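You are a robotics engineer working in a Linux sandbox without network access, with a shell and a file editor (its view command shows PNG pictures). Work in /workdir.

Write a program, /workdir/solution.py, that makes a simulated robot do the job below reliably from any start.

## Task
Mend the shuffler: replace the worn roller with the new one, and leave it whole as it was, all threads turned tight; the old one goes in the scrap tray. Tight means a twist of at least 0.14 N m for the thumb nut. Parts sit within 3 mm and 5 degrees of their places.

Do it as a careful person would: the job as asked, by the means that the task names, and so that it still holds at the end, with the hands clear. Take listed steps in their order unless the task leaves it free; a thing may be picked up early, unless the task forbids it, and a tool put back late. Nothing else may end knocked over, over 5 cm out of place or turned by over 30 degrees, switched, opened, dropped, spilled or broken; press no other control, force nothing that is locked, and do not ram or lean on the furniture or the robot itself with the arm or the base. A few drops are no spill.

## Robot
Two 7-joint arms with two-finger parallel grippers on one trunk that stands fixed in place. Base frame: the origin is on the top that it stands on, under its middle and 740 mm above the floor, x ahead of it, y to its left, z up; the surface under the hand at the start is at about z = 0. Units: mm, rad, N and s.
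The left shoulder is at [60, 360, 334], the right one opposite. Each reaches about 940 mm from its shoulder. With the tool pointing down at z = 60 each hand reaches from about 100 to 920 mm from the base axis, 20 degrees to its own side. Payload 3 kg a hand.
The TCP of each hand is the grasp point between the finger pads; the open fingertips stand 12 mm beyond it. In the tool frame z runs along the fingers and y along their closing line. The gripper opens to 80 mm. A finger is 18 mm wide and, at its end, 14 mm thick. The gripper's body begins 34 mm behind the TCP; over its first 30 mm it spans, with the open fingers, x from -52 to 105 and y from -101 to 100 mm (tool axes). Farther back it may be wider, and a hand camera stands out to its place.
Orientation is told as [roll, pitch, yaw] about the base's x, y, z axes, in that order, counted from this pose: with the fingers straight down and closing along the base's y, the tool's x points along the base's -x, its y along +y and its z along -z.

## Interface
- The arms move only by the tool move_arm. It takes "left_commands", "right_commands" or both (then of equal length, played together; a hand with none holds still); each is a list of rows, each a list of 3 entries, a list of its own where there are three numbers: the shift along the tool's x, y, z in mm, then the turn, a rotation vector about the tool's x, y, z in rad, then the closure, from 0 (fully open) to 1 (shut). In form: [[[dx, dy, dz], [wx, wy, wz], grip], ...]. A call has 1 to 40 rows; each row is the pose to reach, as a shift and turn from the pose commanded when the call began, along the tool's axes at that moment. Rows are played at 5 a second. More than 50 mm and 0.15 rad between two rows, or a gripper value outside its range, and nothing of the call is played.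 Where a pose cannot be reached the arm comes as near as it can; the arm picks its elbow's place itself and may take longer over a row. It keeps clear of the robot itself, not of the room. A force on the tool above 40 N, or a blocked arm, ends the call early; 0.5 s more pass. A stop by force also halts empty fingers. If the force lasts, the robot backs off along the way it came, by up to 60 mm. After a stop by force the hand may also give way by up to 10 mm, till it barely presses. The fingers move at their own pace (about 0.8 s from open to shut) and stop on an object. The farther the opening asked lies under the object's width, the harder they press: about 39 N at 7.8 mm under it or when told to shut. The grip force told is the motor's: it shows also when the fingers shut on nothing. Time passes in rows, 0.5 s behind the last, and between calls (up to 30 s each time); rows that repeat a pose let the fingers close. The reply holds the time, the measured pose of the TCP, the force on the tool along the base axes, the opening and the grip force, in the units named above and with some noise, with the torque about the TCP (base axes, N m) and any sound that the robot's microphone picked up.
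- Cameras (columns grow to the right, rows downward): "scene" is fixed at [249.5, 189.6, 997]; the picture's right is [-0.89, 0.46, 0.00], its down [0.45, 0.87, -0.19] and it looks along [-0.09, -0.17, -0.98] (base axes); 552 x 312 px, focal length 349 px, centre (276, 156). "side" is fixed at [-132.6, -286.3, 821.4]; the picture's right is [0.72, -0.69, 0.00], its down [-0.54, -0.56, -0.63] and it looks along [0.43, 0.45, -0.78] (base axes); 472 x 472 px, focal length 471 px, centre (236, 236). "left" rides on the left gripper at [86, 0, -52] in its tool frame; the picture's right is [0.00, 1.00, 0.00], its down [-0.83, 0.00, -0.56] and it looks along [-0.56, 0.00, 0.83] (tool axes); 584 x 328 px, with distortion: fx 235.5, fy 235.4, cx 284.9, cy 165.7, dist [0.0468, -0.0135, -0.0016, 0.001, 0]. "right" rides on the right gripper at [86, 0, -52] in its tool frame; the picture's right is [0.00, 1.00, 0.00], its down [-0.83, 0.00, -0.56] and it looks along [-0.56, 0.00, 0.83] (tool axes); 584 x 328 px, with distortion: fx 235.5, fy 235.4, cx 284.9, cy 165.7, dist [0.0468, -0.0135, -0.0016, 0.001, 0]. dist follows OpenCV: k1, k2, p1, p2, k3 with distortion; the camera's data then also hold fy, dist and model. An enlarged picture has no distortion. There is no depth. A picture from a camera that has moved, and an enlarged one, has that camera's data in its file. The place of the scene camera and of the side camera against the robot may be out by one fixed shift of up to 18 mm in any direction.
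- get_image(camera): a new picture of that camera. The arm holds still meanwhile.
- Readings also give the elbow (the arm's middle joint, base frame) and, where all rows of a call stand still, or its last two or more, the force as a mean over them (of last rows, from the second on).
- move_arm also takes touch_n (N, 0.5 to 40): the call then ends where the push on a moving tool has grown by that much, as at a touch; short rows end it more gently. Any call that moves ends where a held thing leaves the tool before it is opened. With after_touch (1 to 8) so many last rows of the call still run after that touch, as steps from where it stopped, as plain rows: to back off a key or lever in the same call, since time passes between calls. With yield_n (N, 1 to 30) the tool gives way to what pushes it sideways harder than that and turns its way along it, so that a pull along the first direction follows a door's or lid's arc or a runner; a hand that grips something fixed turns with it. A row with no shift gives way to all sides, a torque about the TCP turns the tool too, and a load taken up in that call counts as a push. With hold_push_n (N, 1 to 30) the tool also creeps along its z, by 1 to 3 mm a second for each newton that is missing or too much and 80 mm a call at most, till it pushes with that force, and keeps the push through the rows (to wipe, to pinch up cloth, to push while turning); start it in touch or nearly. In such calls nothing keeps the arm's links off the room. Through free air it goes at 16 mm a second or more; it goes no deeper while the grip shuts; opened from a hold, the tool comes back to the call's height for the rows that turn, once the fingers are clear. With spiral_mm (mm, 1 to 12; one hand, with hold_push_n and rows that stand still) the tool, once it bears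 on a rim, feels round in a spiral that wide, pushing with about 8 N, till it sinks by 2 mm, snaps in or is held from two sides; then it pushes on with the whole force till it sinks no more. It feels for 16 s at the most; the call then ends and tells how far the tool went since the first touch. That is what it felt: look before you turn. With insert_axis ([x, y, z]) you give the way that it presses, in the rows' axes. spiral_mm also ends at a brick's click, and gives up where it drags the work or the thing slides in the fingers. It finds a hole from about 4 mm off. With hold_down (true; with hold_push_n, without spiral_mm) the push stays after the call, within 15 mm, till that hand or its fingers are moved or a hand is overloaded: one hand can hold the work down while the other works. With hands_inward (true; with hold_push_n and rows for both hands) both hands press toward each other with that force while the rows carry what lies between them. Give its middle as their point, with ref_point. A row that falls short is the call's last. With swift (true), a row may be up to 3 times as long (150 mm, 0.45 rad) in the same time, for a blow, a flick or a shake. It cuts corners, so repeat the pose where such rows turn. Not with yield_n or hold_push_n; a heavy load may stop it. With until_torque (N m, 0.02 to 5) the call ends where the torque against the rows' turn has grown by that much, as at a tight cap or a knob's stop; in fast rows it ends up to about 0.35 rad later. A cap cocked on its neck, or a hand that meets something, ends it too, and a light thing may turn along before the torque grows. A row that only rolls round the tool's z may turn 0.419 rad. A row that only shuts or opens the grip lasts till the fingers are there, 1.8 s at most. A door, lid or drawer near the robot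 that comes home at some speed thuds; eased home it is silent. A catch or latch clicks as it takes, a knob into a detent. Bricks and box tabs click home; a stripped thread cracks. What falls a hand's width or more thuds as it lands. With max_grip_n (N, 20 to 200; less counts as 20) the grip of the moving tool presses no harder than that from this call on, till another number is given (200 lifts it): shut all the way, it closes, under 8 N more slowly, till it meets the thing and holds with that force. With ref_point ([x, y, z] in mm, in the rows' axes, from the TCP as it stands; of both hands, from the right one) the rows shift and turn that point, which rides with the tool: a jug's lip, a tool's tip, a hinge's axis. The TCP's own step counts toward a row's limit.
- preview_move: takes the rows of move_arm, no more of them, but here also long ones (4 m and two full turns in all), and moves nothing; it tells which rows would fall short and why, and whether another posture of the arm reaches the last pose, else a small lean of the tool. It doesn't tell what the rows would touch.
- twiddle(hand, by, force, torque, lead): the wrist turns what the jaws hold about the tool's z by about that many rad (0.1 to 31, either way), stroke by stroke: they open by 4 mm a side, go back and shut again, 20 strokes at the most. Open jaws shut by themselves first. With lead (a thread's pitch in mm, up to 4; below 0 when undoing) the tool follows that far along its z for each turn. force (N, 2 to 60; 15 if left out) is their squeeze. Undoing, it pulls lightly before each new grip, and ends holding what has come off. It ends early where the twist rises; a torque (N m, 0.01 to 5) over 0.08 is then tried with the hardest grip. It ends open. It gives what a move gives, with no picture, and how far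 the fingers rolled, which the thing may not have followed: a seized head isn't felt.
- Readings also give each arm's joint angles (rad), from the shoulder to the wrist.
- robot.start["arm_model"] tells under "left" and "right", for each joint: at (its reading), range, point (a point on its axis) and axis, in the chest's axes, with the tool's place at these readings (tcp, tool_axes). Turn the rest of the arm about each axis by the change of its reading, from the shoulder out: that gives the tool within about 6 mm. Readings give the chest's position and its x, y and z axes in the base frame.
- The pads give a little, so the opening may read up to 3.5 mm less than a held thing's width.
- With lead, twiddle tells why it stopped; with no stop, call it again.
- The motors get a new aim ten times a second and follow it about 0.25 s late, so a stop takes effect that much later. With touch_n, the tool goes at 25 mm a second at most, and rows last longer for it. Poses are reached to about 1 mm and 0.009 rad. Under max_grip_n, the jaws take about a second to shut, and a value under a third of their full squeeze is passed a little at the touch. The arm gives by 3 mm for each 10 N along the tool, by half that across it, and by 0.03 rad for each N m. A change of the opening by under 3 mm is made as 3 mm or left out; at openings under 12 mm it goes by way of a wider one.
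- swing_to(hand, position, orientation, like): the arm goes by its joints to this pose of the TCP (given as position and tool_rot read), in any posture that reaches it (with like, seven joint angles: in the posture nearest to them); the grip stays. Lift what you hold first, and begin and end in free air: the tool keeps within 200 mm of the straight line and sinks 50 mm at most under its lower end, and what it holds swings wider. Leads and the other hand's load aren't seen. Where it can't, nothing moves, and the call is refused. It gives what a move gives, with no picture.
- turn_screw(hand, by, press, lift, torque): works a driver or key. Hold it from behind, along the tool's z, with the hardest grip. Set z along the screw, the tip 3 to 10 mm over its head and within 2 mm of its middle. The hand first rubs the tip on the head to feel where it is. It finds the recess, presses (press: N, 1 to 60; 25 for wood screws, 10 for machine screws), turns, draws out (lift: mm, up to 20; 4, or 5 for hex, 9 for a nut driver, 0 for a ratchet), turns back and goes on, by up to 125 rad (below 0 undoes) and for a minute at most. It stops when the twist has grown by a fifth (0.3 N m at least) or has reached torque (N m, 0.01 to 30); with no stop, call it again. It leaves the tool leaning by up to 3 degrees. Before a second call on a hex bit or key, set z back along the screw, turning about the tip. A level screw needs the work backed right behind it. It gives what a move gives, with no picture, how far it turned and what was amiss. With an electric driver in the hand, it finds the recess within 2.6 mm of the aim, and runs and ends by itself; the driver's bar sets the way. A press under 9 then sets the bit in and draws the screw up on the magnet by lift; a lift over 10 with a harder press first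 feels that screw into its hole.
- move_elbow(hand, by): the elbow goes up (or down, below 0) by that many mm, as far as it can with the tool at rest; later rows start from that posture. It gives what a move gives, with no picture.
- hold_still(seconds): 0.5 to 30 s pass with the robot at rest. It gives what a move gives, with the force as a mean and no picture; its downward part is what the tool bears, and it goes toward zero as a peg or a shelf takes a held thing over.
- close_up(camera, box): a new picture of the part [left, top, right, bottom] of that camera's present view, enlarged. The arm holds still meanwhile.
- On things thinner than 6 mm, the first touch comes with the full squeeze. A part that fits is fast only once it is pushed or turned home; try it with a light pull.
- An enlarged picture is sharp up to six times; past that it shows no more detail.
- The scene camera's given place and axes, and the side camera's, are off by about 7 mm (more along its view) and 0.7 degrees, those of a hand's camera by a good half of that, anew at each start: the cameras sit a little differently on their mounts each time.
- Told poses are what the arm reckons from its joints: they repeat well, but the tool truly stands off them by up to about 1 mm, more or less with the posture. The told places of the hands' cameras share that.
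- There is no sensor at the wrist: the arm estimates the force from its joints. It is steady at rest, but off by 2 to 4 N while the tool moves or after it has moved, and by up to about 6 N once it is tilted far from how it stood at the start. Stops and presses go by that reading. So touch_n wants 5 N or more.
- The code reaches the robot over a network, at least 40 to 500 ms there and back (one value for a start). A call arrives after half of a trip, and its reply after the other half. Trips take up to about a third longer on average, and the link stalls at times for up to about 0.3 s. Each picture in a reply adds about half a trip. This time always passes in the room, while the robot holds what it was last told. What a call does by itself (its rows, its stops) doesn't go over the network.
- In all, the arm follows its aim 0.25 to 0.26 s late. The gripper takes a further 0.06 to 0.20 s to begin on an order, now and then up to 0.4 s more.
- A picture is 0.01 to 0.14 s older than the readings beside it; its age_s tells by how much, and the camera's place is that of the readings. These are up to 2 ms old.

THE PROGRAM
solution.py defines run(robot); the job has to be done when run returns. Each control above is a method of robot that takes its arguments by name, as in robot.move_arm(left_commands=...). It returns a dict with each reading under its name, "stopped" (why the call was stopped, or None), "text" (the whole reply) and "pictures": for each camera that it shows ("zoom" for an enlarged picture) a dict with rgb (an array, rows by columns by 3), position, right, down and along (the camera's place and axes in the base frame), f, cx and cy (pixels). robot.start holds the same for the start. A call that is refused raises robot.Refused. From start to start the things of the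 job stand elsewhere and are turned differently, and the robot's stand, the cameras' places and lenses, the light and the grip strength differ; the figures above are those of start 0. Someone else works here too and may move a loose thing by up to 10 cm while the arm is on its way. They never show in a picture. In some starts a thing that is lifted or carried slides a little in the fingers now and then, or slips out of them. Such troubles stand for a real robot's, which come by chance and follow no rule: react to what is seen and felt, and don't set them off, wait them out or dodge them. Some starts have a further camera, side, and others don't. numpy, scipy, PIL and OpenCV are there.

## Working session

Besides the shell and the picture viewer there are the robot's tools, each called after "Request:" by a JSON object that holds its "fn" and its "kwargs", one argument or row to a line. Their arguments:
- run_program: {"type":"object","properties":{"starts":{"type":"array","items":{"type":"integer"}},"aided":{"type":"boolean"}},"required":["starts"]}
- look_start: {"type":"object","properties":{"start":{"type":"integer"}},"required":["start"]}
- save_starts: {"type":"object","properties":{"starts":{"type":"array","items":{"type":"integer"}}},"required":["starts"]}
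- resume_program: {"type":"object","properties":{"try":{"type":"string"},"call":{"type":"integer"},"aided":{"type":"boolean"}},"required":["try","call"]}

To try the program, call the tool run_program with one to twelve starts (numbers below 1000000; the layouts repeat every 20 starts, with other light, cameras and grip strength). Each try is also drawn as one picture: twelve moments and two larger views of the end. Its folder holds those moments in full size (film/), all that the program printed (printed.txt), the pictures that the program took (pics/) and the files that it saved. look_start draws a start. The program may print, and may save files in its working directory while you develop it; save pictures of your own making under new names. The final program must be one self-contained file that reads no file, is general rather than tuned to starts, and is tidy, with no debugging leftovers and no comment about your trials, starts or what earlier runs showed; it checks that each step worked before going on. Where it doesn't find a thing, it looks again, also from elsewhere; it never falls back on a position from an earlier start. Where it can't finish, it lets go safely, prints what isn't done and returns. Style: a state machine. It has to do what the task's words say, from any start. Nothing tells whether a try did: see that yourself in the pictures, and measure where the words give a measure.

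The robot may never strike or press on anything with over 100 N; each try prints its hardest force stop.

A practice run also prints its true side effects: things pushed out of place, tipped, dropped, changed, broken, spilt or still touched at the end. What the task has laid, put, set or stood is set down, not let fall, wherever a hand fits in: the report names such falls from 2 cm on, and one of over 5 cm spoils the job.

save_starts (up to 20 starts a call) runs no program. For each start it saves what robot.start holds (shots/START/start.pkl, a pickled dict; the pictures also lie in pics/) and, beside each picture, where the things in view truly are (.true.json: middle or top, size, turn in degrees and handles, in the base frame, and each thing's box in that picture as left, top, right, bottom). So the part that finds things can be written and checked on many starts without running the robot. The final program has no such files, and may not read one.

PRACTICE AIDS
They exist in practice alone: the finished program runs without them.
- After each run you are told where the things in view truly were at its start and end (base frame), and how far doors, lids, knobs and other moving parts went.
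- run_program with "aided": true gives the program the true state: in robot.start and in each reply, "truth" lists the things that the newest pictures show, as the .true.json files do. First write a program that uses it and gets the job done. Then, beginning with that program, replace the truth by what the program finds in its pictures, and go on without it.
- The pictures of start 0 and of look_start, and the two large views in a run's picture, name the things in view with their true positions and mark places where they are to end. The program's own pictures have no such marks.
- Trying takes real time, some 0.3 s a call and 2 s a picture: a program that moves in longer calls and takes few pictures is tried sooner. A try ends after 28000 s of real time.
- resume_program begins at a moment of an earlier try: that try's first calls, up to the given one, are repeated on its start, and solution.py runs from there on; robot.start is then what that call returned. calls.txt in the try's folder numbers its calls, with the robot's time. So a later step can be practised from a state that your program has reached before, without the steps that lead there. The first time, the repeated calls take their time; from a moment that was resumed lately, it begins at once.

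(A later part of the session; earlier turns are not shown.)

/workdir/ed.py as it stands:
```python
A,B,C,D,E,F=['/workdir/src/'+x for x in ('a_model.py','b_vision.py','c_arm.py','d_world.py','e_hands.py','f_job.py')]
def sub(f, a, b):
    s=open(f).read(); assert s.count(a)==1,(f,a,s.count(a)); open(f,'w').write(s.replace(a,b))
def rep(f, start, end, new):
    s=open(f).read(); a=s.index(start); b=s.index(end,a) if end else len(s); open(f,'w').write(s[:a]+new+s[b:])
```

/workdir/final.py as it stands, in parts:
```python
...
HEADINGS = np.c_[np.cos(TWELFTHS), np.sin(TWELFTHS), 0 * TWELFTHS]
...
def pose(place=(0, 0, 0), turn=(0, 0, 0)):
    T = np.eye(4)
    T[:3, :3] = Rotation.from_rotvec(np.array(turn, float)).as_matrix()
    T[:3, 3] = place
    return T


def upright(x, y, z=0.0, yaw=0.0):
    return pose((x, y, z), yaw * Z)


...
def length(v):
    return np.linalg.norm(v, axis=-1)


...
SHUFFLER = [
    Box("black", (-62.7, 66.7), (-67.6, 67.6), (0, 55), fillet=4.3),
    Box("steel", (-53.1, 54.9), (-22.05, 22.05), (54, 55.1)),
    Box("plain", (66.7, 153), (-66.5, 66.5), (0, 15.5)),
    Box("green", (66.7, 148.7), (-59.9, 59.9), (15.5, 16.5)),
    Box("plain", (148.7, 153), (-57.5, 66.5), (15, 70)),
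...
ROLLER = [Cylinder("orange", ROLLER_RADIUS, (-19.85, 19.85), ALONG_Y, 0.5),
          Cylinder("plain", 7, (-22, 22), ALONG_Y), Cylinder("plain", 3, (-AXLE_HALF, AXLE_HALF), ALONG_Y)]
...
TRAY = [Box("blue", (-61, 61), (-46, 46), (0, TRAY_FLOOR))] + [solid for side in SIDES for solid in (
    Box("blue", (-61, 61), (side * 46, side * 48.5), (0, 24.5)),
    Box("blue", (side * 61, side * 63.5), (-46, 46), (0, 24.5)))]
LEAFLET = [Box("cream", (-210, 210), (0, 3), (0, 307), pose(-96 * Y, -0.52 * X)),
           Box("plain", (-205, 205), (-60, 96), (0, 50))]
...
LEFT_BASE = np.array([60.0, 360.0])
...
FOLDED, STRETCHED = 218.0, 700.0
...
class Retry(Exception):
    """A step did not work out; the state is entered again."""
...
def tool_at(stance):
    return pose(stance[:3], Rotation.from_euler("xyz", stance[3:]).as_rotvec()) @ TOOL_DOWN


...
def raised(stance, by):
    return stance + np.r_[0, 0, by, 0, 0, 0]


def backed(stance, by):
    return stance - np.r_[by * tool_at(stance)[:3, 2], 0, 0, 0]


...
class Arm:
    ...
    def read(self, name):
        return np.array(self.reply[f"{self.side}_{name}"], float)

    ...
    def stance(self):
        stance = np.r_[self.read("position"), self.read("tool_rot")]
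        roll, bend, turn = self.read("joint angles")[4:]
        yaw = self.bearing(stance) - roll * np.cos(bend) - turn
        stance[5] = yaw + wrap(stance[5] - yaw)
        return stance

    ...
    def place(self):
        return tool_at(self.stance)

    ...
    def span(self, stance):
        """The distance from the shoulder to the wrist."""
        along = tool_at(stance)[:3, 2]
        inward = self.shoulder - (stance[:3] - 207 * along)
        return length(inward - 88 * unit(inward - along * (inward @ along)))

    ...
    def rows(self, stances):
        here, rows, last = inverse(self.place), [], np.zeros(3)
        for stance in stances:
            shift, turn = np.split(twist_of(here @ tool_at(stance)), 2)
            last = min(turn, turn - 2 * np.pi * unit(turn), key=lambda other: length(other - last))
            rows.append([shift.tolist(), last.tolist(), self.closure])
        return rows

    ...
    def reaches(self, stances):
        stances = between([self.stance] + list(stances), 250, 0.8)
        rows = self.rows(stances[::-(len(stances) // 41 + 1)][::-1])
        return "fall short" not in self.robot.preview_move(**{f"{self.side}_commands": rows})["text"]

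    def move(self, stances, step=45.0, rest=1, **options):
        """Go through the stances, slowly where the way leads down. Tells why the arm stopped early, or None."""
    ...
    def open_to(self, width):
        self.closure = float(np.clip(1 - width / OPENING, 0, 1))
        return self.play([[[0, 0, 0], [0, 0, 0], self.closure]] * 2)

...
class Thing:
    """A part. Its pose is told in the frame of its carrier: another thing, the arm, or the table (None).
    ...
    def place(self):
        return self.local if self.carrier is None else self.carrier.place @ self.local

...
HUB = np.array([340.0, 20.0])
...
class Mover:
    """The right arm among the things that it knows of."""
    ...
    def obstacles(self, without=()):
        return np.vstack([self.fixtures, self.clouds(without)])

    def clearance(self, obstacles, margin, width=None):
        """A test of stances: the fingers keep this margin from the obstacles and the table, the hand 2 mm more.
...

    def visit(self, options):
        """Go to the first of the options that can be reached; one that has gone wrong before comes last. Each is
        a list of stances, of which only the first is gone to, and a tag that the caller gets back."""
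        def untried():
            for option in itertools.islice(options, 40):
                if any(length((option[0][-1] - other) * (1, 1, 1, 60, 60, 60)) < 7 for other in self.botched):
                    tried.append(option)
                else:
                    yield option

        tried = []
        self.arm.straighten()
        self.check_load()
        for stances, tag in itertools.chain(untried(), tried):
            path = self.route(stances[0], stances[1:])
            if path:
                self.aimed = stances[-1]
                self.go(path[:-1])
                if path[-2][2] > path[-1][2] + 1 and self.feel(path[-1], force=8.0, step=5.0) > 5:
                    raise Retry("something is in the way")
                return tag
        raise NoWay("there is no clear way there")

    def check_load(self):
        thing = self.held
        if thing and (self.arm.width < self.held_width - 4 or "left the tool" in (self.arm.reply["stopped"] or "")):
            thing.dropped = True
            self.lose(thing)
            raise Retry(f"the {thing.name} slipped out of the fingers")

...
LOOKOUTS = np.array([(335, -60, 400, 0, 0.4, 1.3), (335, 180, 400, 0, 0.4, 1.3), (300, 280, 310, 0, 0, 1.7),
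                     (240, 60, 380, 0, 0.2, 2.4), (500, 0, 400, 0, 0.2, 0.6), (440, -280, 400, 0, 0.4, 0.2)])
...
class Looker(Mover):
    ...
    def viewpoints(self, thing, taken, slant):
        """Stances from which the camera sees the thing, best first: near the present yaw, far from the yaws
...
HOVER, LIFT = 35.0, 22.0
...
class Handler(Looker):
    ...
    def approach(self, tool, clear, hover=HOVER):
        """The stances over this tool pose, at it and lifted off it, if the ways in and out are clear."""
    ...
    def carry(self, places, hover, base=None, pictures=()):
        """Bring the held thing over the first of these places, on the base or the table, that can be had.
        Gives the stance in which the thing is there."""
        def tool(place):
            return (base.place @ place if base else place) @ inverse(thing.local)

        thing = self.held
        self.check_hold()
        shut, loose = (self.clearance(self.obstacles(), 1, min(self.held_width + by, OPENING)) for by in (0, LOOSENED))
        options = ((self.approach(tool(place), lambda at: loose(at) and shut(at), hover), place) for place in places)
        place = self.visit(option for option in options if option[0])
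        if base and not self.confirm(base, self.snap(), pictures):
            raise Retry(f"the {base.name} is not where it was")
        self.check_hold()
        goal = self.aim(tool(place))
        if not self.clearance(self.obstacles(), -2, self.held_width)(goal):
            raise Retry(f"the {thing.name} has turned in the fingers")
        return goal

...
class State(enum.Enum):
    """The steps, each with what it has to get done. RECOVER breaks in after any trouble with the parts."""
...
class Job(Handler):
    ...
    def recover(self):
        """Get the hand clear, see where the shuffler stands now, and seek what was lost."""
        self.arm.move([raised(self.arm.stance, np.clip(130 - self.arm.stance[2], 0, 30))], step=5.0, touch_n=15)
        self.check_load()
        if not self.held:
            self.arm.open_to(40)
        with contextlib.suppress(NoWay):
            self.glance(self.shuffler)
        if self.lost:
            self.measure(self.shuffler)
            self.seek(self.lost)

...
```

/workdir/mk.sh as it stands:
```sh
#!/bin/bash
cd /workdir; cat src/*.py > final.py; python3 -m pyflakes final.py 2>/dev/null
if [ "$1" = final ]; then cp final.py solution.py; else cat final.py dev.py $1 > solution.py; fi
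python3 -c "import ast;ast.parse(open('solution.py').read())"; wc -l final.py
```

```bash
cd /workdir && python3 - <<'EOF'
from ed import *
sub(E, '''        if not self.clearance(self.obstacles(), -2, self.held_width)(goal):
            raise Retry(f"the {thing.name} has turned in the fingers")
''', '''        if self.arm.span(backed(goal, HOVER)) < FOLDED or not self.clearance(self.obstacles(), -2, self.held_width)(goal):
            raise Retry(f"the {thing.name} sits differently in the fingers")
''')
sub(D, '''    def visit(self, options):
''', '''    def get_clear(self):
        """Bring a low hand up a little. Where the arm could not go on upward from there, the hand slants off."""
        def free(goal):
            return self.arm.span(goal) > FOLDED + 12 and self.arm.reaches([goal, raised(goal, 30)])

        here, clear = self.arm.stance, self.clearance(self.obstacles(), 2)
        up = raised(here, np.clip(130 - here[2], 0, 30))
        headings = HEADINGS[np.argsort(HEADINGS[:, :2] @ (here[:2] - HUB))]
        slants = (up + np.r_[aside * heading, 0, 0, 0] for aside in (20, 40, 60) for heading in headings)
        self.arm.move([next(filter(free, itertools.chain([up], filter(clear, slants))), up)], step=5.0, touch_n=15)
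        self.check_load()

    def visit(self, options):
''')
sub(F, '''        self.arm.move([raised(self.arm.stance, np.clip(130 - self.arm.stance[2], 0, 30))], step=5.0, touch_n=15)
        self.check_load()
''', '''        self.get_clear()
''')
EOF
cat src/*.py > final.py; python3 -m pyflakes final.py; cat final.py > solution.py; cat >> solution.py <<'EOF'

def run(robot):
    np.set_printoptions(precision=2, suppress=True, linewidth=200)
    m = Mover(robot); m.arm.closure = 0.5
    m.things = [Thing("tray", TRAY, local=upright(205, -200, 0, -np.pi / 2)), Thing("worn", ROLLER, local=upright(203, -185, 15, np.radians(-39))),
                Thing("shuffler", SHUFFLER, local=upright(234, 102, 0, np.radians(-93)) @ pose((-46, 0, 0))),
                Thing("leaflet", LEAFLET, local=upright(479, 87, 0, np.radians(-94)))]
    for k in range(3):
        m.get_clear(); print(m.arm.stance, m.arm.span(m.arm.stance), m.arm.reply["stopped"])
        try:
            m.visit(([s], None) for s in LOOKOUTS); print("free", m.arm.stance); break
        except Retry as e: print(e)
EOF
```

```text
python3.13: No module named pyflakes
```

Request:
{"fn": "resume_program", "kwargs": {
  "try": "047_start1026",
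  "call": 194,
  "aided": true
}}

```text
start 1026: the program ran to its end; ended at 640 s after 4 calls; force stops 0; side effects: none; picture: runs/051_start1026/film.png
truly, at the start (base frame, mm): card shuffler middle [236.0, 104.0, 46.0], turned -94.0 degrees; card feeder middle [239.0, 150.0, 90.0], turned -94.0 degrees; feed roller middle [241.0, 175.0, 69.0], turned -94.0 degrees; new roller middle [253.0, 306.0, 19.0], turned -73.0 degrees; thumb nut middle [181.0, 155.0, 91.0], turned -94.0 degrees; thumb nut middle [297.0, 146.0, 91.0], turned -94.0 degrees; worn roller middle [237.0, 125.0, 69.0], turned -94.0 degrees; scrap tray top [205.0, -200.0, 4.0], turned -90.0 degrees; leaflet middle [479.0, 87.0, 133.0], turned -94.0 degrees; roller rest middle [253.0, 306.0, 11.0], turned -73.0 degrees
truly, at the end (base frame, mm): card shuffler middle [234.0, 102.0, 46.0], turned -93.0 degrees; card feeder middle [439.0, -321.0, 15.0], turned -84.0 degrees; feed roller middle [238.0, 174.0, 69.0], turned -93.0 degrees; new roller middle [253.0, 306.0, 19.0], turned -73.0 degrees; thumb nut middle [319.0, -79.0, 12.0], turned -89.0 degrees; thumb nut middle [379.0, -201.0, 12.0], turned -20.0 degrees; worn roller middle [203.0, -185.0, 15.0], turned -39.0 degrees; scrap tray top [205.0, -200.0, 4.0], turned -90.0 degrees; leaflet middle [479.0, 87.0, 133.0], turned -94.0 degrees; scrap tray middle [205.0, -200.0, 13.0], turned -90.0 degrees
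[ 226.9  -144.5    63.3     0.      0.21    0.88] 234.27201318322346 None
free [336.4 -59.3 399.1   0.    0.4   1.3]
```

```bash
cd /workdir && cat > x_stuck.py <<'EOF'

def _stress(self):
    np.set_printoptions(precision=2, suppress=True, linewidth=200)
    rng = np.random.default_rng(int(abs(self.shuffler.place[0, 3]) * 1000))
    self.arm.open_to(38); clear = self.clearance(self.obstacles(), 14); done = 0; hard = 0
    for _ in range(20000):
        p = np.r_[rng.uniform(70, 600), rng.uniform(-450, 450), rng.uniform(30, 120), rng.choice([0, 0, .3, -.3]), rng.uniform(-.5, .9), rng.uniform(-4, 4)]
        st = self.approach(tool_at(p), clear)
        if not st: continue
        kind = done % 4
        if not [self.arm.span(st[1]) < 255, length(p[:2] - LEFT_BASE) < 210, length(p[:2]) < 170, self.arm.span(st[1]) > 640][kind]: continue
        try:
            self.visit([(st, None)])
        except NoWay: continue
        except Retry as e: print('on the way', e)
        done += 1
        goal = st[1] + np.r_[rng.uniform(-8, 8, 2), 0, 0, rng.uniform(-.2, .2), 0]
        s1 = self.arm.move([goal if self.clearance(self.obstacles(), 5)(goal) else st[1]], step=5.0, touch_n=8)
        s2 = self.arm.move([backed(self.arm.stance, HOVER)], touch_n=8)
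        at = self.arm.stance
        for k in range(5):
            try:
                self.visit(self.viewpoints(self.shuffler, [], 0.3)); break
            except Retry as e:
                why = str(e); self.get_clear()
        else:
            print('STUCK', kind, at, self.arm.stance, round(self.arm.span(self.arm.stance)), self.arm.read('joint angles'), why,
                  self.robot.preview_move(right_commands=self.arm.rows([raised(self.arm.stance, 30)]))['text'][:200]); break
        if k or s1 or s2: hard += 1; print(kind, 'tries', k, at, (s1 or '')[:20], '|', (s2 or '')[:20], '|', why[:40] if k else '')
        if done >= 60: break
    print('poses', done, 'with trouble', hard)
    return State.DONE
Job.unscrew = _stress
EOF
cat final.py x_stuck.py > solution.py
```

```text
(no output)
```

Request:
{"fn": "run_program", "kwargs": {
  "starts": [2,9,13,16],
  "aided": true
}}

```text
start 2: the program ran to its end; ended at 998 s after 515 calls; force stops 0; side effects: none; picture: runs/052_start2/film.png
truly, at the start (base frame, mm): card shuffler middle [389.0, 54.0, 46.0], turned -114.0 degrees; card feeder middle [408.0, 96.0, 90.0], turned -114.0 degrees; feed roller middle [418.0, 119.0, 69.0], turned -114.0 degrees; new roller middle [391.0, 243.0, 19.0], turned -103.0 degrees; thumb nut middle [355.0, 121.0, 91.0], turned -114.0 degrees; thumb nut middle [461.0, 73.0, 91.0], turned -114.0 degrees; worn roller middle [398.0, 73.0, 69.0], turned -114.0 degrees; scrap tray top [305.0, -200.0, 4.0], turned -90.0 degrees; leaflet middle [660.0, -31.0, 133.0], turned -90.0 degrees; roller rest middle [391.0, 244.0, 11.0], turned -103.0 degrees; scrap tray middle [305.0, -200.0, 13.0], turned -90.0 degrees
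truly, at the end (base frame, mm): card shuffler middle [389.0, 54.0, 46.0], turned -114.0 degrees; card feeder middle [408.0, 96.0, 90.0], turned -114.0 degrees; feed roller middle [418.0, 119.0, 69.0], turned -114.0 degrees; new roller middle [391.0, 243.0, 19.0], turned -103.0 degrees; thumb nut middle [355.0, 121.0, 91.0], turned -114.0 degrees; thumb nut middle [461.0, 73.0, 91.0], turned -114.0 degrees; worn roller middle [398.0, 73.0, 69.0], turned -114.0 degrees; scrap tray top [305.0, -200.0, 4.0], turned -90.0 degrees; scrap tray middle [305.0, -200.0, 13.0], turned -90.0 degrees
poses 60 with trouble 0
The shuffler is mended.

start 9: the program ran to its end; ended at 1009 s after 487 calls; force stops 0; side effects: none; picture: runs/052_start9/film.png
truly, at the start (base frame, mm): card shuffler middle [388.0, 4.0, 46.0], turned -121.0 degrees; card feeder middle [412.0, 44.0, 90.0], turned -121.0 degrees; feed roller middle [425.0, 65.0, 69.0], turned -121.0 degrees; new roller middle [312.0, 256.0, 19.0], turned -83.0 degrees; thumb nut middle [363.0, 75.0, 91.0], turned -121.0 degrees; thumb nut middle [462.0, 14.0, 91.0], turned -121.0 degrees; worn roller middle [399.0, 23.0, 69.0], turned -121.0 degrees; scrap tray top [305.0, -250.0, 4.0], turned -90.0 degrees; leaflet middle [638.0, 34.0, 133.0], turned -96.0 degrees; roller rest middle [312.0, 257.0, 11.0], turned -83.0 degrees
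truly, at the end (base frame, mm): card shuffler middle [388.0, 4.0, 46.0], turned -121.0 degrees; card feeder middle [412.0, 44.0, 90.0], turned -121.0 degrees; feed roller middle [425.0, 65.0, 69.0], turned -121.0 degrees; new roller middle [312.0, 256.0, 19.0], turned -83.0 degrees; thumb nut middle [363.0, 75.0, 91.0], turned -121.0 degrees; thumb nut middle [462.0, 14.0, 91.0], turned -121.0 degrees; worn roller middle [399.0, 23.0, 69.0], turned -121.0 degrees; scrap tray top [305.0, -250.0, 4.0], turned -90.0 degrees; scrap tray middle [305.0, -250.0, 13.0], turned -90.0 degrees; leaflet middle [638.0, 34.0, 133.0], turned -96.0 degrees
1 tries 0 [227.3  285.7   55.4   -0.3    0.12   2.79]  | the arm fell short | 
1 tries 1 [128.3  183.6  119.3   -0.     0.84   4.45]  |  | the arm can't get free
2 tries 0 [ 79.   -28.9  153.     0.     0.43   3.3 ] the arm fell short | the arm fell short | 
1 tries 0 [174.4  206.5   40.8   -0.     0.13   2.76]  | the arm fell short | 
2 tries 0 [ 81.6  103.9  138.2   -0.3   -0.05   3.47]  | the arm fell short | 
poses 60 with trouble 5
The shuffler is mended.

start 13: the program ran to its end; ended at 982 s after 505 calls; force stops 0; side effects: none; picture: runs/052_start13/film.png
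truly, at the start (base frame, mm): card shuffler middle [322.0, 86.0, 46.0], turned -139.0 degrees; card feeder middle [357.0, 116.0, 90.0], turned -139.0 degrees; feed roller middle [376.0, 133.0, 69.0], turned -139.0 degrees; new roller middle [241.0, 268.0, 19.0], turned -109.0 degrees; thumb nut middle [319.0, 161.0, 91.0], turned -139.0 degrees; thumb nut middle [396.0, 74.0, 91.0], turned -139.0 degrees; worn roller middle [338.0, 100.0, 69.0], turned -139.0 degrees; scrap tray top [255.0, -200.0, 4.0], turned -90.0 degrees; leaflet middle [587.0, -69.0, 133.0], turned -84.0 degrees; roller rest middle [241.0, 269.0, 11.0], turned -109.0 degrees; scrap tray middle [255.0, -200.0, 13.0], turned -90.0 degrees
truly, at the end (base frame, mm): card shuffler middle [322.0, 86.0, 46.0], turned -139.0 degrees; card feeder middle [357.0, 116.0, 90.0], turned -139.0 degrees; feed roller middle [376.0, 133.0, 69.0], turned -139.0 degrees; new roller middle [241.0, 268.0, 19.0], turned -109.0 degrees; thumb nut middle [319.0, 161.0, 91.0], turned -139.0 degrees; thumb nut middle [396.0, 74.0, 91.0], turned -139.0 degrees; worn roller middle [338.0, 100.0, 69.0], turned -139.0 degrees; scrap tray top [255.0, -200.0, 4.0], turned -90.0 degrees; leaflet middle [587.0, -69.0, 133.0], turned -84.0 degrees; scrap tray middle [255.0, -200.0, 13.0], turned -90.0 degrees
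1 tries 2 [114.9  174.2   67.8   -0.     0.7    4.29]  |  | the arm can't get free
3 tries 0 [277.2  347.8  100.2    0.    -0.03   2.61] the arm fell short | the arm fell short | 
1 tries 0 [193.2  264.8  102.3    0.29  -0.29   3.07]  | the arm fell short | 
poses 60 with trouble 3
The shuffler is mended.

start 16: the program ran to its end; ended at 1014 s after 530 calls; force stops 0; side effects: none; picture: runs/052_start16/film.png
truly, at the start (base frame, mm): card shuffler middle [402.0, 170.0, 46.0], turned -117.0 degrees; card feeder middle [423.0, 211.0, 90.0], turned -117.0 degrees; feed roller middle [435.0, 234.0, 69.0], turned -117.0 degrees; new roller middle [171.0, 269.0, 19.0], turned -67.0 degrees; thumb nut middle [372.0, 238.0, 91.0], turned -117.0 degrees; thumb nut middle [475.0, 186.0, 91.0], turned -117.0 degrees; worn roller middle [412.0, 189.0, 69.0], turned -117.0 degrees; scrap tray top [305.0, -100.0, 4.0], turned -90.0 degrees; leaflet middle [645.0, 264.0, 133.0], turned -91.0 degrees; scrap tray middle [305.0, -100.0, 13.0], turned -90.0 degrees; roller rest middle [170.0, 270.0, 11.0], turned -67.0 degrees
truly, at the end (base frame, mm): card shuffler middle [402.0, 170.0, 46.0], turned -117.0 degrees; card feeder middle [423.0, 211.0, 90.0], turned -117.0 degrees; feed roller middle [435.0, 234.0, 69.0], turned -117.0 degrees; new roller middle [171.0, 269.0, 19.0], turned -67.0 degrees; thumb nut middle [372.0, 238.0, 91.0], turned -117.0 degrees; thumb nut middle [475.0, 186.0, 91.0], turned -117.0 degrees; worn roller middle [412.0, 189.0, 69.0], turned -117.0 degrees; scrap tray top [305.0, -100.0, 4.0], turned -90.0 degrees; scrap tray middle [305.0, -100.0, 13.0], turned -90.0 degrees
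3 tries 0 [313.3  394.2  165.4   -0.01  -0.15   2.21] the arm fell short |  | 
1 tries 0 [226.4  267.2  174.4   -0.    -0.04   2.45] the arm fell short |  | 
poses 60 with trouble 2
The shuffler is mended.
```

```bash
cd /workdir && ./mk.sh final
```

```text
1884 final.py
```

```bash
cd /workdir && cmp final.py solution.py && mkdir -p old/src_053 && cp src/*.py old/src_053/ && diff runs/047_start1026/solution.py solution.py
```

```text
902a903,914
>     def get_clear(self):
>         """Bring a low hand up a little. Where the arm could not go on upward from there, the hand slants off."""
>         def free(goal):
>             return self.arm.span(goal) > FOLDED + 12 and self.arm.reaches([goal, raised(goal, 30)])
> 
>         here, clear = self.arm.stance, self.clearance(self.obstacles(), 2)
>         up = raised(here, np.clip(130 - here[2], 0, 30))
>         headings = HEADINGS[np.argsort(HEADINGS[:, :2] @ (here[:2] - HUB))]
>         slants = (up + np.r_[aside * heading, 0, 0, 0] for aside in (20, 40, 60) for heading in headings)
>         self.arm.move([next(filter(free, itertools.chain([up], filter(clear, slants))), up)], step=5.0, touch_n=15)
>         self.check_load()
> 
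1371,1372c1383,1384
<         if not self.clearance(self.obstacles(), -2, self.held_width)(goal):
<             raise Retry(f"the {thing.name} has turned in the fingers")
---
>         if self.arm.span(backed(goal, HOVER)) < FOLDED or not self.clearance(self.obstacles(), -2, self.held_width)(goal):
>             raise Retry(f"the {thing.name} sits differently in the fingers")
1702,1703c1714
<         self.arm.move([raised(self.arm.stance, np.clip(130 - self.arm.stance[2], 0, 30))], step=5.0, touch_n=15)
<         self.check_load()
---
>         self.get_clear()
```

Request:
{"fn": "run_program", "kwargs": {
  "starts": [1030,1031,1032,1033,1034,1035,1036,1037,1038,1039]
}}

```text
start 1030: the program ran to its end; ended at 2104 s after 793 calls; force stops 0; side effects: none; picture: runs/053_start1030/film.png
truly, at the start (base frame, mm): card shuffler middle [243.0, 47.0, 46.0], turned -72.0 degrees; card feeder middle [228.0, 91.0, 90.0], turned -72.0 degrees; feed roller middle [220.0, 115.0, 69.0], turned -72.0 degrees; new roller middle [358.0, 271.0, 19.0], turned -56.0 degrees; thumb nut middle [173.0, 74.0, 91.0], turned -72.0 degrees; thumb nut middle [283.0, 110.0, 91.0], turned -72.0 degrees; worn roller middle [236.0, 68.0, 69.0], turned -72.0 degrees; scrap tray top [255.0, -200.0, 4.0], turned -90.0 degrees; leaflet middle [542.0, -23.0, 133.0], turned -75.0 degrees; roller rest middle [358.0, 271.0, 11.0], turned -56.0 degrees; scrap tray middle [255.0, -200.0, 13.0], turned -90.0 degrees
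truly, at the end (base frame, mm): card shuffler middle [240.0, 41.0, 46.0], turned -68.0 degrees; card feeder middle [224.0, 84.0, 90.0], turned -69.0 degrees; feed roller middle [214.0, 108.0, 69.0], turned -68.0 degrees; new roller middle [232.0, 62.0, 69.0], turned -68.0 degrees; thumb nut middle [169.0, 63.0, 91.0], turned 164.0 degrees; thumb nut middle [277.0, 106.0, 91.0], turned 27.0 degrees; worn roller middle [253.0, -185.0, 15.0], turned 131.0 degrees; scrap tray top [255.0, -200.0, 4.0], turned -90.0 degrees; leaflet middle [542.0, -23.0, 133.0], turned -75.0 degrees; scrap tray middle [255.0, -200.0, 13.0], turned -90.0 degrees
While screwing the thumb nuts tight: the thumb nut slipped out of the fingers.
While screwing the thumb nuts tight: a thumb nut had to be set upright.
While screwing the thumb nuts tight: the thumb nut slipped out of the fingers.
While screwing the thumb nuts tight: the thumb nut is not where it was.
While screwing the thumb nuts tight: the thumb nut does not lie as it did.
While screwing the thumb nuts tight: a thumb nut does not stand upright yet.
While screwing the thumb nuts tight: a thumb nut had to be set upright.
The shuffler is mended.

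start 1031: the program ran to its end; ended at 1340 s after 433 calls; force stops 0; side effects: none; picture: runs/053_start1031/film.png
truly, at the start (base frame, mm): card shuffler middle [277.0, 42.0, 46.0], turned -26.0 degrees; card feeder middle [236.0, 62.0, 90.0], turned -26.0 degrees; feed roller middle [213.0, 73.0, 69.0], turned -26.0 degrees; new roller middle [273.0, 275.0, 19.0], turned -62.0 degrees; thumb nut middle [210.0, 11.0, 91.0], turned -26.0 degrees; thumb nut middle [260.0, 115.0, 91.0], turned -26.0 degrees; worn roller middle [258.0, 52.0, 69.0], turned -26.0 degrees; scrap tray top [305.0, -200.0, 4.0], turned -90.0 degrees; leaflet middle [607.0, 22.0, 133.0], turned -92.0 degrees; scrap tray middle [305.0, -200.0, 13.0], turned -90.0 degrees
truly, at the end (base frame, mm): card shuffler middle [274.0, 35.0, 46.0], turned -24.0 degrees; card feeder middle [233.0, 54.0, 90.0], turned -24.0 degrees; feed roller middle [209.0, 64.0, 69.0], turned -24.0 degrees; new roller middle [254.0, 44.0, 69.0], turned -24.0 degrees; thumb nut middle [208.0, 1.0, 91.0], turned 39.0 degrees; thumb nut middle [254.0, 107.0, 91.0], turned -77.0 degrees; worn roller middle [304.0, -183.0, 15.0], turned -31.0 degrees; scrap tray top [305.0, -200.0, 4.0], turned -90.0 degrees; scrap tray middle [305.0, -200.0, 13.0], turned -90.0 degrees; leaflet middle [607.0, 22.0, 133.0], turned -92.0 degrees
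The shuffler is mended.

start 1032: the program ran to its end; ended at 1688 s after 478 calls; force stops 0; side effects: none; picture: runs/053_start1032/film.png
truly, at the start (base frame, mm): card shuffler middle [220.0, 149.0, 46.0], turned -18.0 degrees; card feeder middle [176.0, 163.0, 90.0], turned -18.0 degrees; feed roller middle [152.0, 171.0, 69.0], turned -18.0 degrees; new roller middle [344.0, 323.0, 19.0], turned -85.0 degrees; thumb nut middle [157.0, 108.0, 91.0], turned -18.0 degrees; thumb nut middle [193.0, 219.0, 91.0], turned -18.0 degrees; worn roller middle [199.0, 156.0, 69.0], turned -18.0 degrees; scrap tray top [305.0, -150.0, 4.0], turned -90.0 degrees; leaflet middle [558.0, 179.0, 133.0], turned -100.0 degrees; roller rest middle [344.0, 324.0, 11.0], turned -85.0 degrees; scrap tray middle [305.0, -150.0, 13.0], turned -90.0 degrees
truly, at the end (base frame, mm): card shuffler middle [216.0, 147.0, 46.0], turned -17.0 degrees; card feeder middle [172.0, 161.0, 90.0], turned -17.0 degrees; feed roller middle [147.0, 168.0, 69.0], turned -17.0 degrees; new roller middle [194.0, 153.0, 69.0], turned -17.0 degrees; thumb nut middle [154.0, 105.0, 91.0], turned 77.0 degrees; thumb nut middle [187.0, 216.0, 91.0], turned 30.0 degrees; worn roller middle [305.0, -150.0, 15.0], turned -27.0 degrees; scrap tray top [305.0, -150.0, 4.0], turned -90.0 degrees; scrap tray middle [305.0, -150.0, 13.0], turned -90.0 degrees
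The shuffler is mended.

start 1033: the program ran to its end; ended at 1337 s after 441 calls; force stops 0; side effects: none; picture: runs/053_start1033/film.png
truly, at the start (base frame, mm): card shuffler middle [322.0, 86.0, 46.0], turned -139.0 degrees; card feeder middle [357.0, 116.0, 90.0], turned -139.0 degrees; feed roller middle [376.0, 133.0, 69.0], turned -139.0 degrees; new roller middle [241.0, 268.0, 19.0], turned -109.0 degrees; thumb nut middle [319.0, 161.0, 91.0], turned -139.0 degrees; thumb nut middle [396.0, 74.0, 91.0], turned -139.0 degrees; worn roller middle [338.0, 100.0, 69.0], turned -139.0 degrees; scrap tray top [255.0, -200.0, 4.0], turned -90.0 degrees; leaflet middle [587.0, -69.0, 133.0], turned -84.0 degrees; roller rest middle [241.0, 269.0, 11.0], turned -109.0 degrees
truly, at the end (base frame, mm): card shuffler middle [320.0, 85.0, 46.0], turned -139.0 degrees; card feeder middle [356.0, 115.0, 90.0], turned -139.0 degrees; feed roller middle [374.0, 132.0, 69.0], turned -139.0 degrees; new roller middle [337.0, 99.0, 69.0], turned -139.0 degrees; thumb nut middle [317.0, 159.0, 91.0], turned -49.0 degrees; thumb nut middle [394.0, 72.0, 91.0], turned 166.0 degrees; worn roller middle [253.0, -184.0, 15.0], turned 131.0 degrees; scrap tray top [255.0, -200.0, 4.0], turned -90.0 degrees; leaflet middle [587.0, -69.0, 133.0], turned -84.0 degrees; scrap tray middle [255.0, -200.0, 13.0], turned -90.0 degrees
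The shuffler is mended.

start 1034: the program ran to its end; ended at 1361 s after 427 calls; force stops 0; side effects: none; picture: runs/053_start1034/film.png
truly, at the start (base frame, mm): card shuffler middle [349.0, 133.0, 46.0], turned -109.0 degrees; card feeder middle [365.0, 176.0, 90.0], turned -109.0 degrees; feed roller middle [373.0, 200.0, 69.0], turned -109.0 degrees; new roller middle [375.0, 320.0, 19.0], turned -110.0 degrees; thumb nut middle [310.0, 196.0, 91.0], turned -109.0 degrees; thumb nut middle [420.0, 158.0, 91.0], turned -109.0 degrees; worn roller middle [356.0, 153.0, 69.0], turned -109.0 degrees; scrap tray top [305.0, -150.0, 4.0], turned -90.0 degrees; leaflet middle [602.0, 237.0, 133.0], turned -101.0 degrees; roller rest middle [375.0, 321.0, 11.0], turned -110.0 degrees; scrap tray middle [305.0, -150.0, 13.0], turned -90.0 degrees
truly, at the end (base frame, mm): card shuffler middle [348.0, 131.0, 46.0], turned -109.0 degrees; card feeder middle [364.0, 174.0, 90.0], turned -110.0 degrees; feed roller middle [372.0, 199.0, 69.0], turned -109.0 degrees; new roller middle [355.0, 153.0, 69.0], turned -109.0 degrees; thumb nut middle [309.0, 195.0, 91.0], turned 164.0 degrees; thumb nut middle [419.0, 156.0, 91.0], turned 105.0 degrees; worn roller middle [305.0, -149.0, 15.0], turned -117.0 degrees; scrap tray top [305.0, -150.0, 4.0], turned -90.0 degrees; scrap tray middle [305.0, -150.0, 13.0], turned -90.0 degrees
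The shuffler is mended.

start 1035: the program ran to its end; ended at 1331 s after 506 calls; force stops 0; side effects: none; picture: runs/053_start1035/film.png
truly, at the start (base frame, mm): card shuffler middle [328.0, 75.0, 46.0], turned -73.0 degrees; card feeder middle [314.0, 119.0, 90.0], turned -73.0 degrees; feed roller middle [307.0, 143.0, 69.0], turned -73.0 degrees; new roller middle [193.0, 294.0, 19.0], turned -92.0 degrees; thumb nut middle [259.0, 103.0, 91.0], turned -73.0 degrees; thumb nut middle [370.0, 137.0, 91.0], turned -73.0 degrees; worn roller middle [321.0, 96.0, 69.0], turned -73.0 degrees; scrap tray top [305.0, -150.0, 4.0], turned -90.0 degrees; leaflet middle [586.0, 136.0, 133.0], turned -97.0 degrees
truly, at the end (base frame, mm): card shuffler middle [325.0, 71.0, 46.0], turned -71.0 degrees; card feeder middle [310.0, 114.0, 90.0], turned -71.0 degrees; feed roller middle [302.0, 139.0, 69.0], turned -71.0 degrees; new roller middle [318.0, 92.0, 69.0], turned -71.0 degrees; thumb nut middle [255.0, 96.0, 91.0], turned 68.0 degrees; thumb nut middle [364.0, 134.0, 91.0], turned -65.0 degrees; worn roller middle [305.0, -151.0, 15.0], turned -72.0 degrees; scrap tray top [305.0, -150.0, 4.0], turned -90.0 degrees; scrap tray middle [305.0, -150.0, 13.0], turned -90.0 degrees; leaflet middle [586.0, 136.0, 133.0], turned -97.0 degrees
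While putting the card feeder back: the card feeder slipped out of the fingers.
The shuffler is mended.

start 1036: the program ran to its end; ended at 1325 s after 546 calls; force stops 0; side effects: none; picture: runs/053_start1036/film.png
truly, at the start (base frame, mm): card shuffler middle [402.0, 170.0, 46.0], turned -117.0 degrees; card feeder middle [423.0, 211.0, 90.0], turned -117.0 degrees; feed roller middle [435.0, 234.0, 69.0], turned -117.0 degrees; new roller middle [171.0, 269.0, 19.0], turned -67.0 degrees; thumb nut middle [372.0, 238.0, 91.0], turned -117.0 degrees; thumb nut middle [475.0, 186.0, 91.0], turned -117.0 degrees; worn roller middle [412.0, 189.0, 69.0], turned -117.0 degrees; scrap tray top [305.0, -100.0, 4.0], turned -90.0 degrees; leaflet middle [645.0, 264.0, 133.0], turned -91.0 degrees; scrap tray middle [305.0, -100.0, 13.0], turned -90.0 degrees
truly, at the end (base frame, mm): card shuffler middle [401.0, 169.0, 46.0], turned -117.0 degrees; card feeder middle [422.0, 209.0, 90.0], turned -117.0 degrees; feed roller middle [434.0, 232.0, 69.0], turned -117.0 degrees; new roller middle [411.0, 188.0, 69.0], turned -117.0 degrees; thumb nut middle [371.0, 237.0, 91.0], turned -85.0 degrees; thumb nut middle [474.0, 184.0, 91.0], turned -56.0 degrees; worn roller middle [305.0, -99.0, 15.0], turned -111.0 degrees; scrap tray top [305.0, -100.0, 4.0], turned -90.0 degrees; scrap tray middle [305.0, -100.0, 13.0], turned -90.0 degrees
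The shuffler is mended.

start 1037: the program ran to its end; ended at 1366 s after 446 calls; force stops 0; side effects: none; picture: runs/053_start1037/film.png
truly, at the start (base frame, mm): card shuffler middle [286.0, 81.0, 46.0], turned -82.0 degrees; card feeder middle [279.0, 127.0, 90.0], turned -82.0 degrees; feed roller middle [276.0, 152.0, 69.0], turned -82.0 degrees; new roller middle [232.0, 259.0, 19.0], turned -125.0 degrees; thumb nut middle [222.0, 120.0, 91.0], turned -82.0 degrees; thumb nut middle [337.0, 136.0, 91.0], turned -82.0 degrees; worn roller middle [283.0, 103.0, 69.0], turned -82.0 degrees; scrap tray top [205.0, -200.0, 4.0], turned -90.0 degrees; leaflet middle [545.0, -39.0, 133.0], turned -93.0 degrees; roller rest middle [233.0, 259.0, 11.0], turned -125.0 degrees
truly, at the end (base frame, mm): card shuffler middle [284.0, 78.0, 46.0], turned -80.0 degrees; card feeder middle [277.0, 123.0, 90.0], turned -80.0 degrees; feed roller middle [272.0, 148.0, 69.0], turned -80.0 degrees; new roller middle [280.0, 100.0, 69.0], turned -80.0 degrees; thumb nut middle [219.0, 114.0, 91.0], turned -46.0 degrees; thumb nut middle [333.0, 134.0, 91.0], turned -30.0 degrees; worn roller middle [201.0, -187.0, 15.0], turned -40.0 degrees; scrap tray top [205.0, -200.0, 4.0], turned -90.0 degrees; leaflet middle [545.0, -39.0, 133.0], turned -93.0 degrees; scrap tray middle [205.0, -200.0, 13.0], turned -90.0 degrees
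The shuffler is mended.

start 1038: the program ran to its end; ended at 1289 s after 605 calls; force stops 0; side effects: none; picture: runs/053_start1038/film.png
truly, at the start (base frame, mm): card shuffler middle [308.0, 166.0, 46.0], turned -118.0 degrees; card feeder middle [330.0, 207.0, 90.0], turned -118.0 degrees; feed roller middle [342.0, 229.0, 69.0], turned -118.0 degrees; new roller middle [194.0, 418.0, 19.0], turned -118.0 degrees; thumb nut middle [279.0, 235.0, 91.0], turned -118.0 degrees; thumb nut middle [381.0, 180.0, 91.0], turned -118.0 degrees; worn roller middle [318.0, 185.0, 69.0], turned -118.0 degrees; scrap tray top [305.0, -50.0, 4.0], turned -90.0 degrees; leaflet middle [585.0, 95.0, 133.0], turned -105.0 degrees; roller rest middle [194.0, 418.0, 11.0], turned -118.0 degrees; scrap tray middle [305.0, -50.0, 13.0], turned -90.0 degrees
truly, at the end (base frame, mm): card shuffler middle [307.0, 165.0, 46.0], turned -118.0 degrees; card feeder middle [329.0, 206.0, 90.0], turned -118.0 degrees; feed roller middle [341.0, 229.0, 69.0], turned -118.0 degrees; new roller middle [317.0, 185.0, 69.0], turned -118.0 degrees; thumb nut middle [278.0, 234.0, 91.0], turned 122.0 degrees; thumb nut middle [381.0, 180.0, 91.0], turned -55.0 degrees; worn roller middle [306.0, -49.0, 15.0], turned -128.0 degrees; scrap tray top [305.0, -50.0, 4.0], turned -90.0 degrees; scrap tray middle [305.0, -50.0, 13.0], turned -90.0 degrees; leaflet middle [585.0, 95.0, 133.0], turned -105.0 degrees
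The shuffler is mended.

start 1039: the program ran to its end; ended at 1342 s after 468 calls; force stops 0; side effects: none; picture: runs/053_start1039/film.png
truly, at the start (base frame, mm): card shuffler middle [348.0, 36.0, 46.0], turned -118.0 degrees; card feeder middle [370.0, 76.0, 90.0], turned -118.0 degrees; feed roller middle [382.0, 99.0, 69.0], turned -118.0 degrees; new roller middle [324.0, 254.0, 19.0], turned -67.0 degrees; thumb nut middle [319.0, 104.0, 91.0], turned -118.0 degrees; thumb nut middle [421.0, 50.0, 91.0], turned -118.0 degrees; worn roller middle [358.0, 55.0, 69.0], turned -118.0 degrees; scrap tray top [255.0, -200.0, 4.0], turned -90.0 degrees; leaflet middle [576.0, 68.0, 133.0], turned -90.0 degrees; roller rest middle [324.0, 255.0, 11.0], turned -67.0 degrees
truly, at the end (base frame, mm): card shuffler middle [352.0, 29.0, 46.0], turned -119.0 degrees; card feeder middle [376.0, 69.0, 90.0], turned -119.0 degrees; feed roller middle [388.0, 92.0, 69.0], turned -119.0 degrees; new roller middle [363.0, 49.0, 69.0], turned -119.0 degrees; thumb nut middle [325.0, 99.0, 91.0], turned -10.0 degrees; thumb nut middle [426.0, 42.0, 91.0], turned 30.0 degrees; worn roller middle [252.0, -184.0, 15.0], turned 131.0 degrees; scrap tray top [255.0, -200.0, 4.0], turned -90.0 degrees; leaflet middle [576.0, 68.0, 133.0], turned -90.0 degrees; scrap tray middle [255.0, -200.0, 13.0], turned -90.0 degrees
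While screwing the thumb nuts tight: the thumb nut does not go into its seat.
The shuffler is mended.
```

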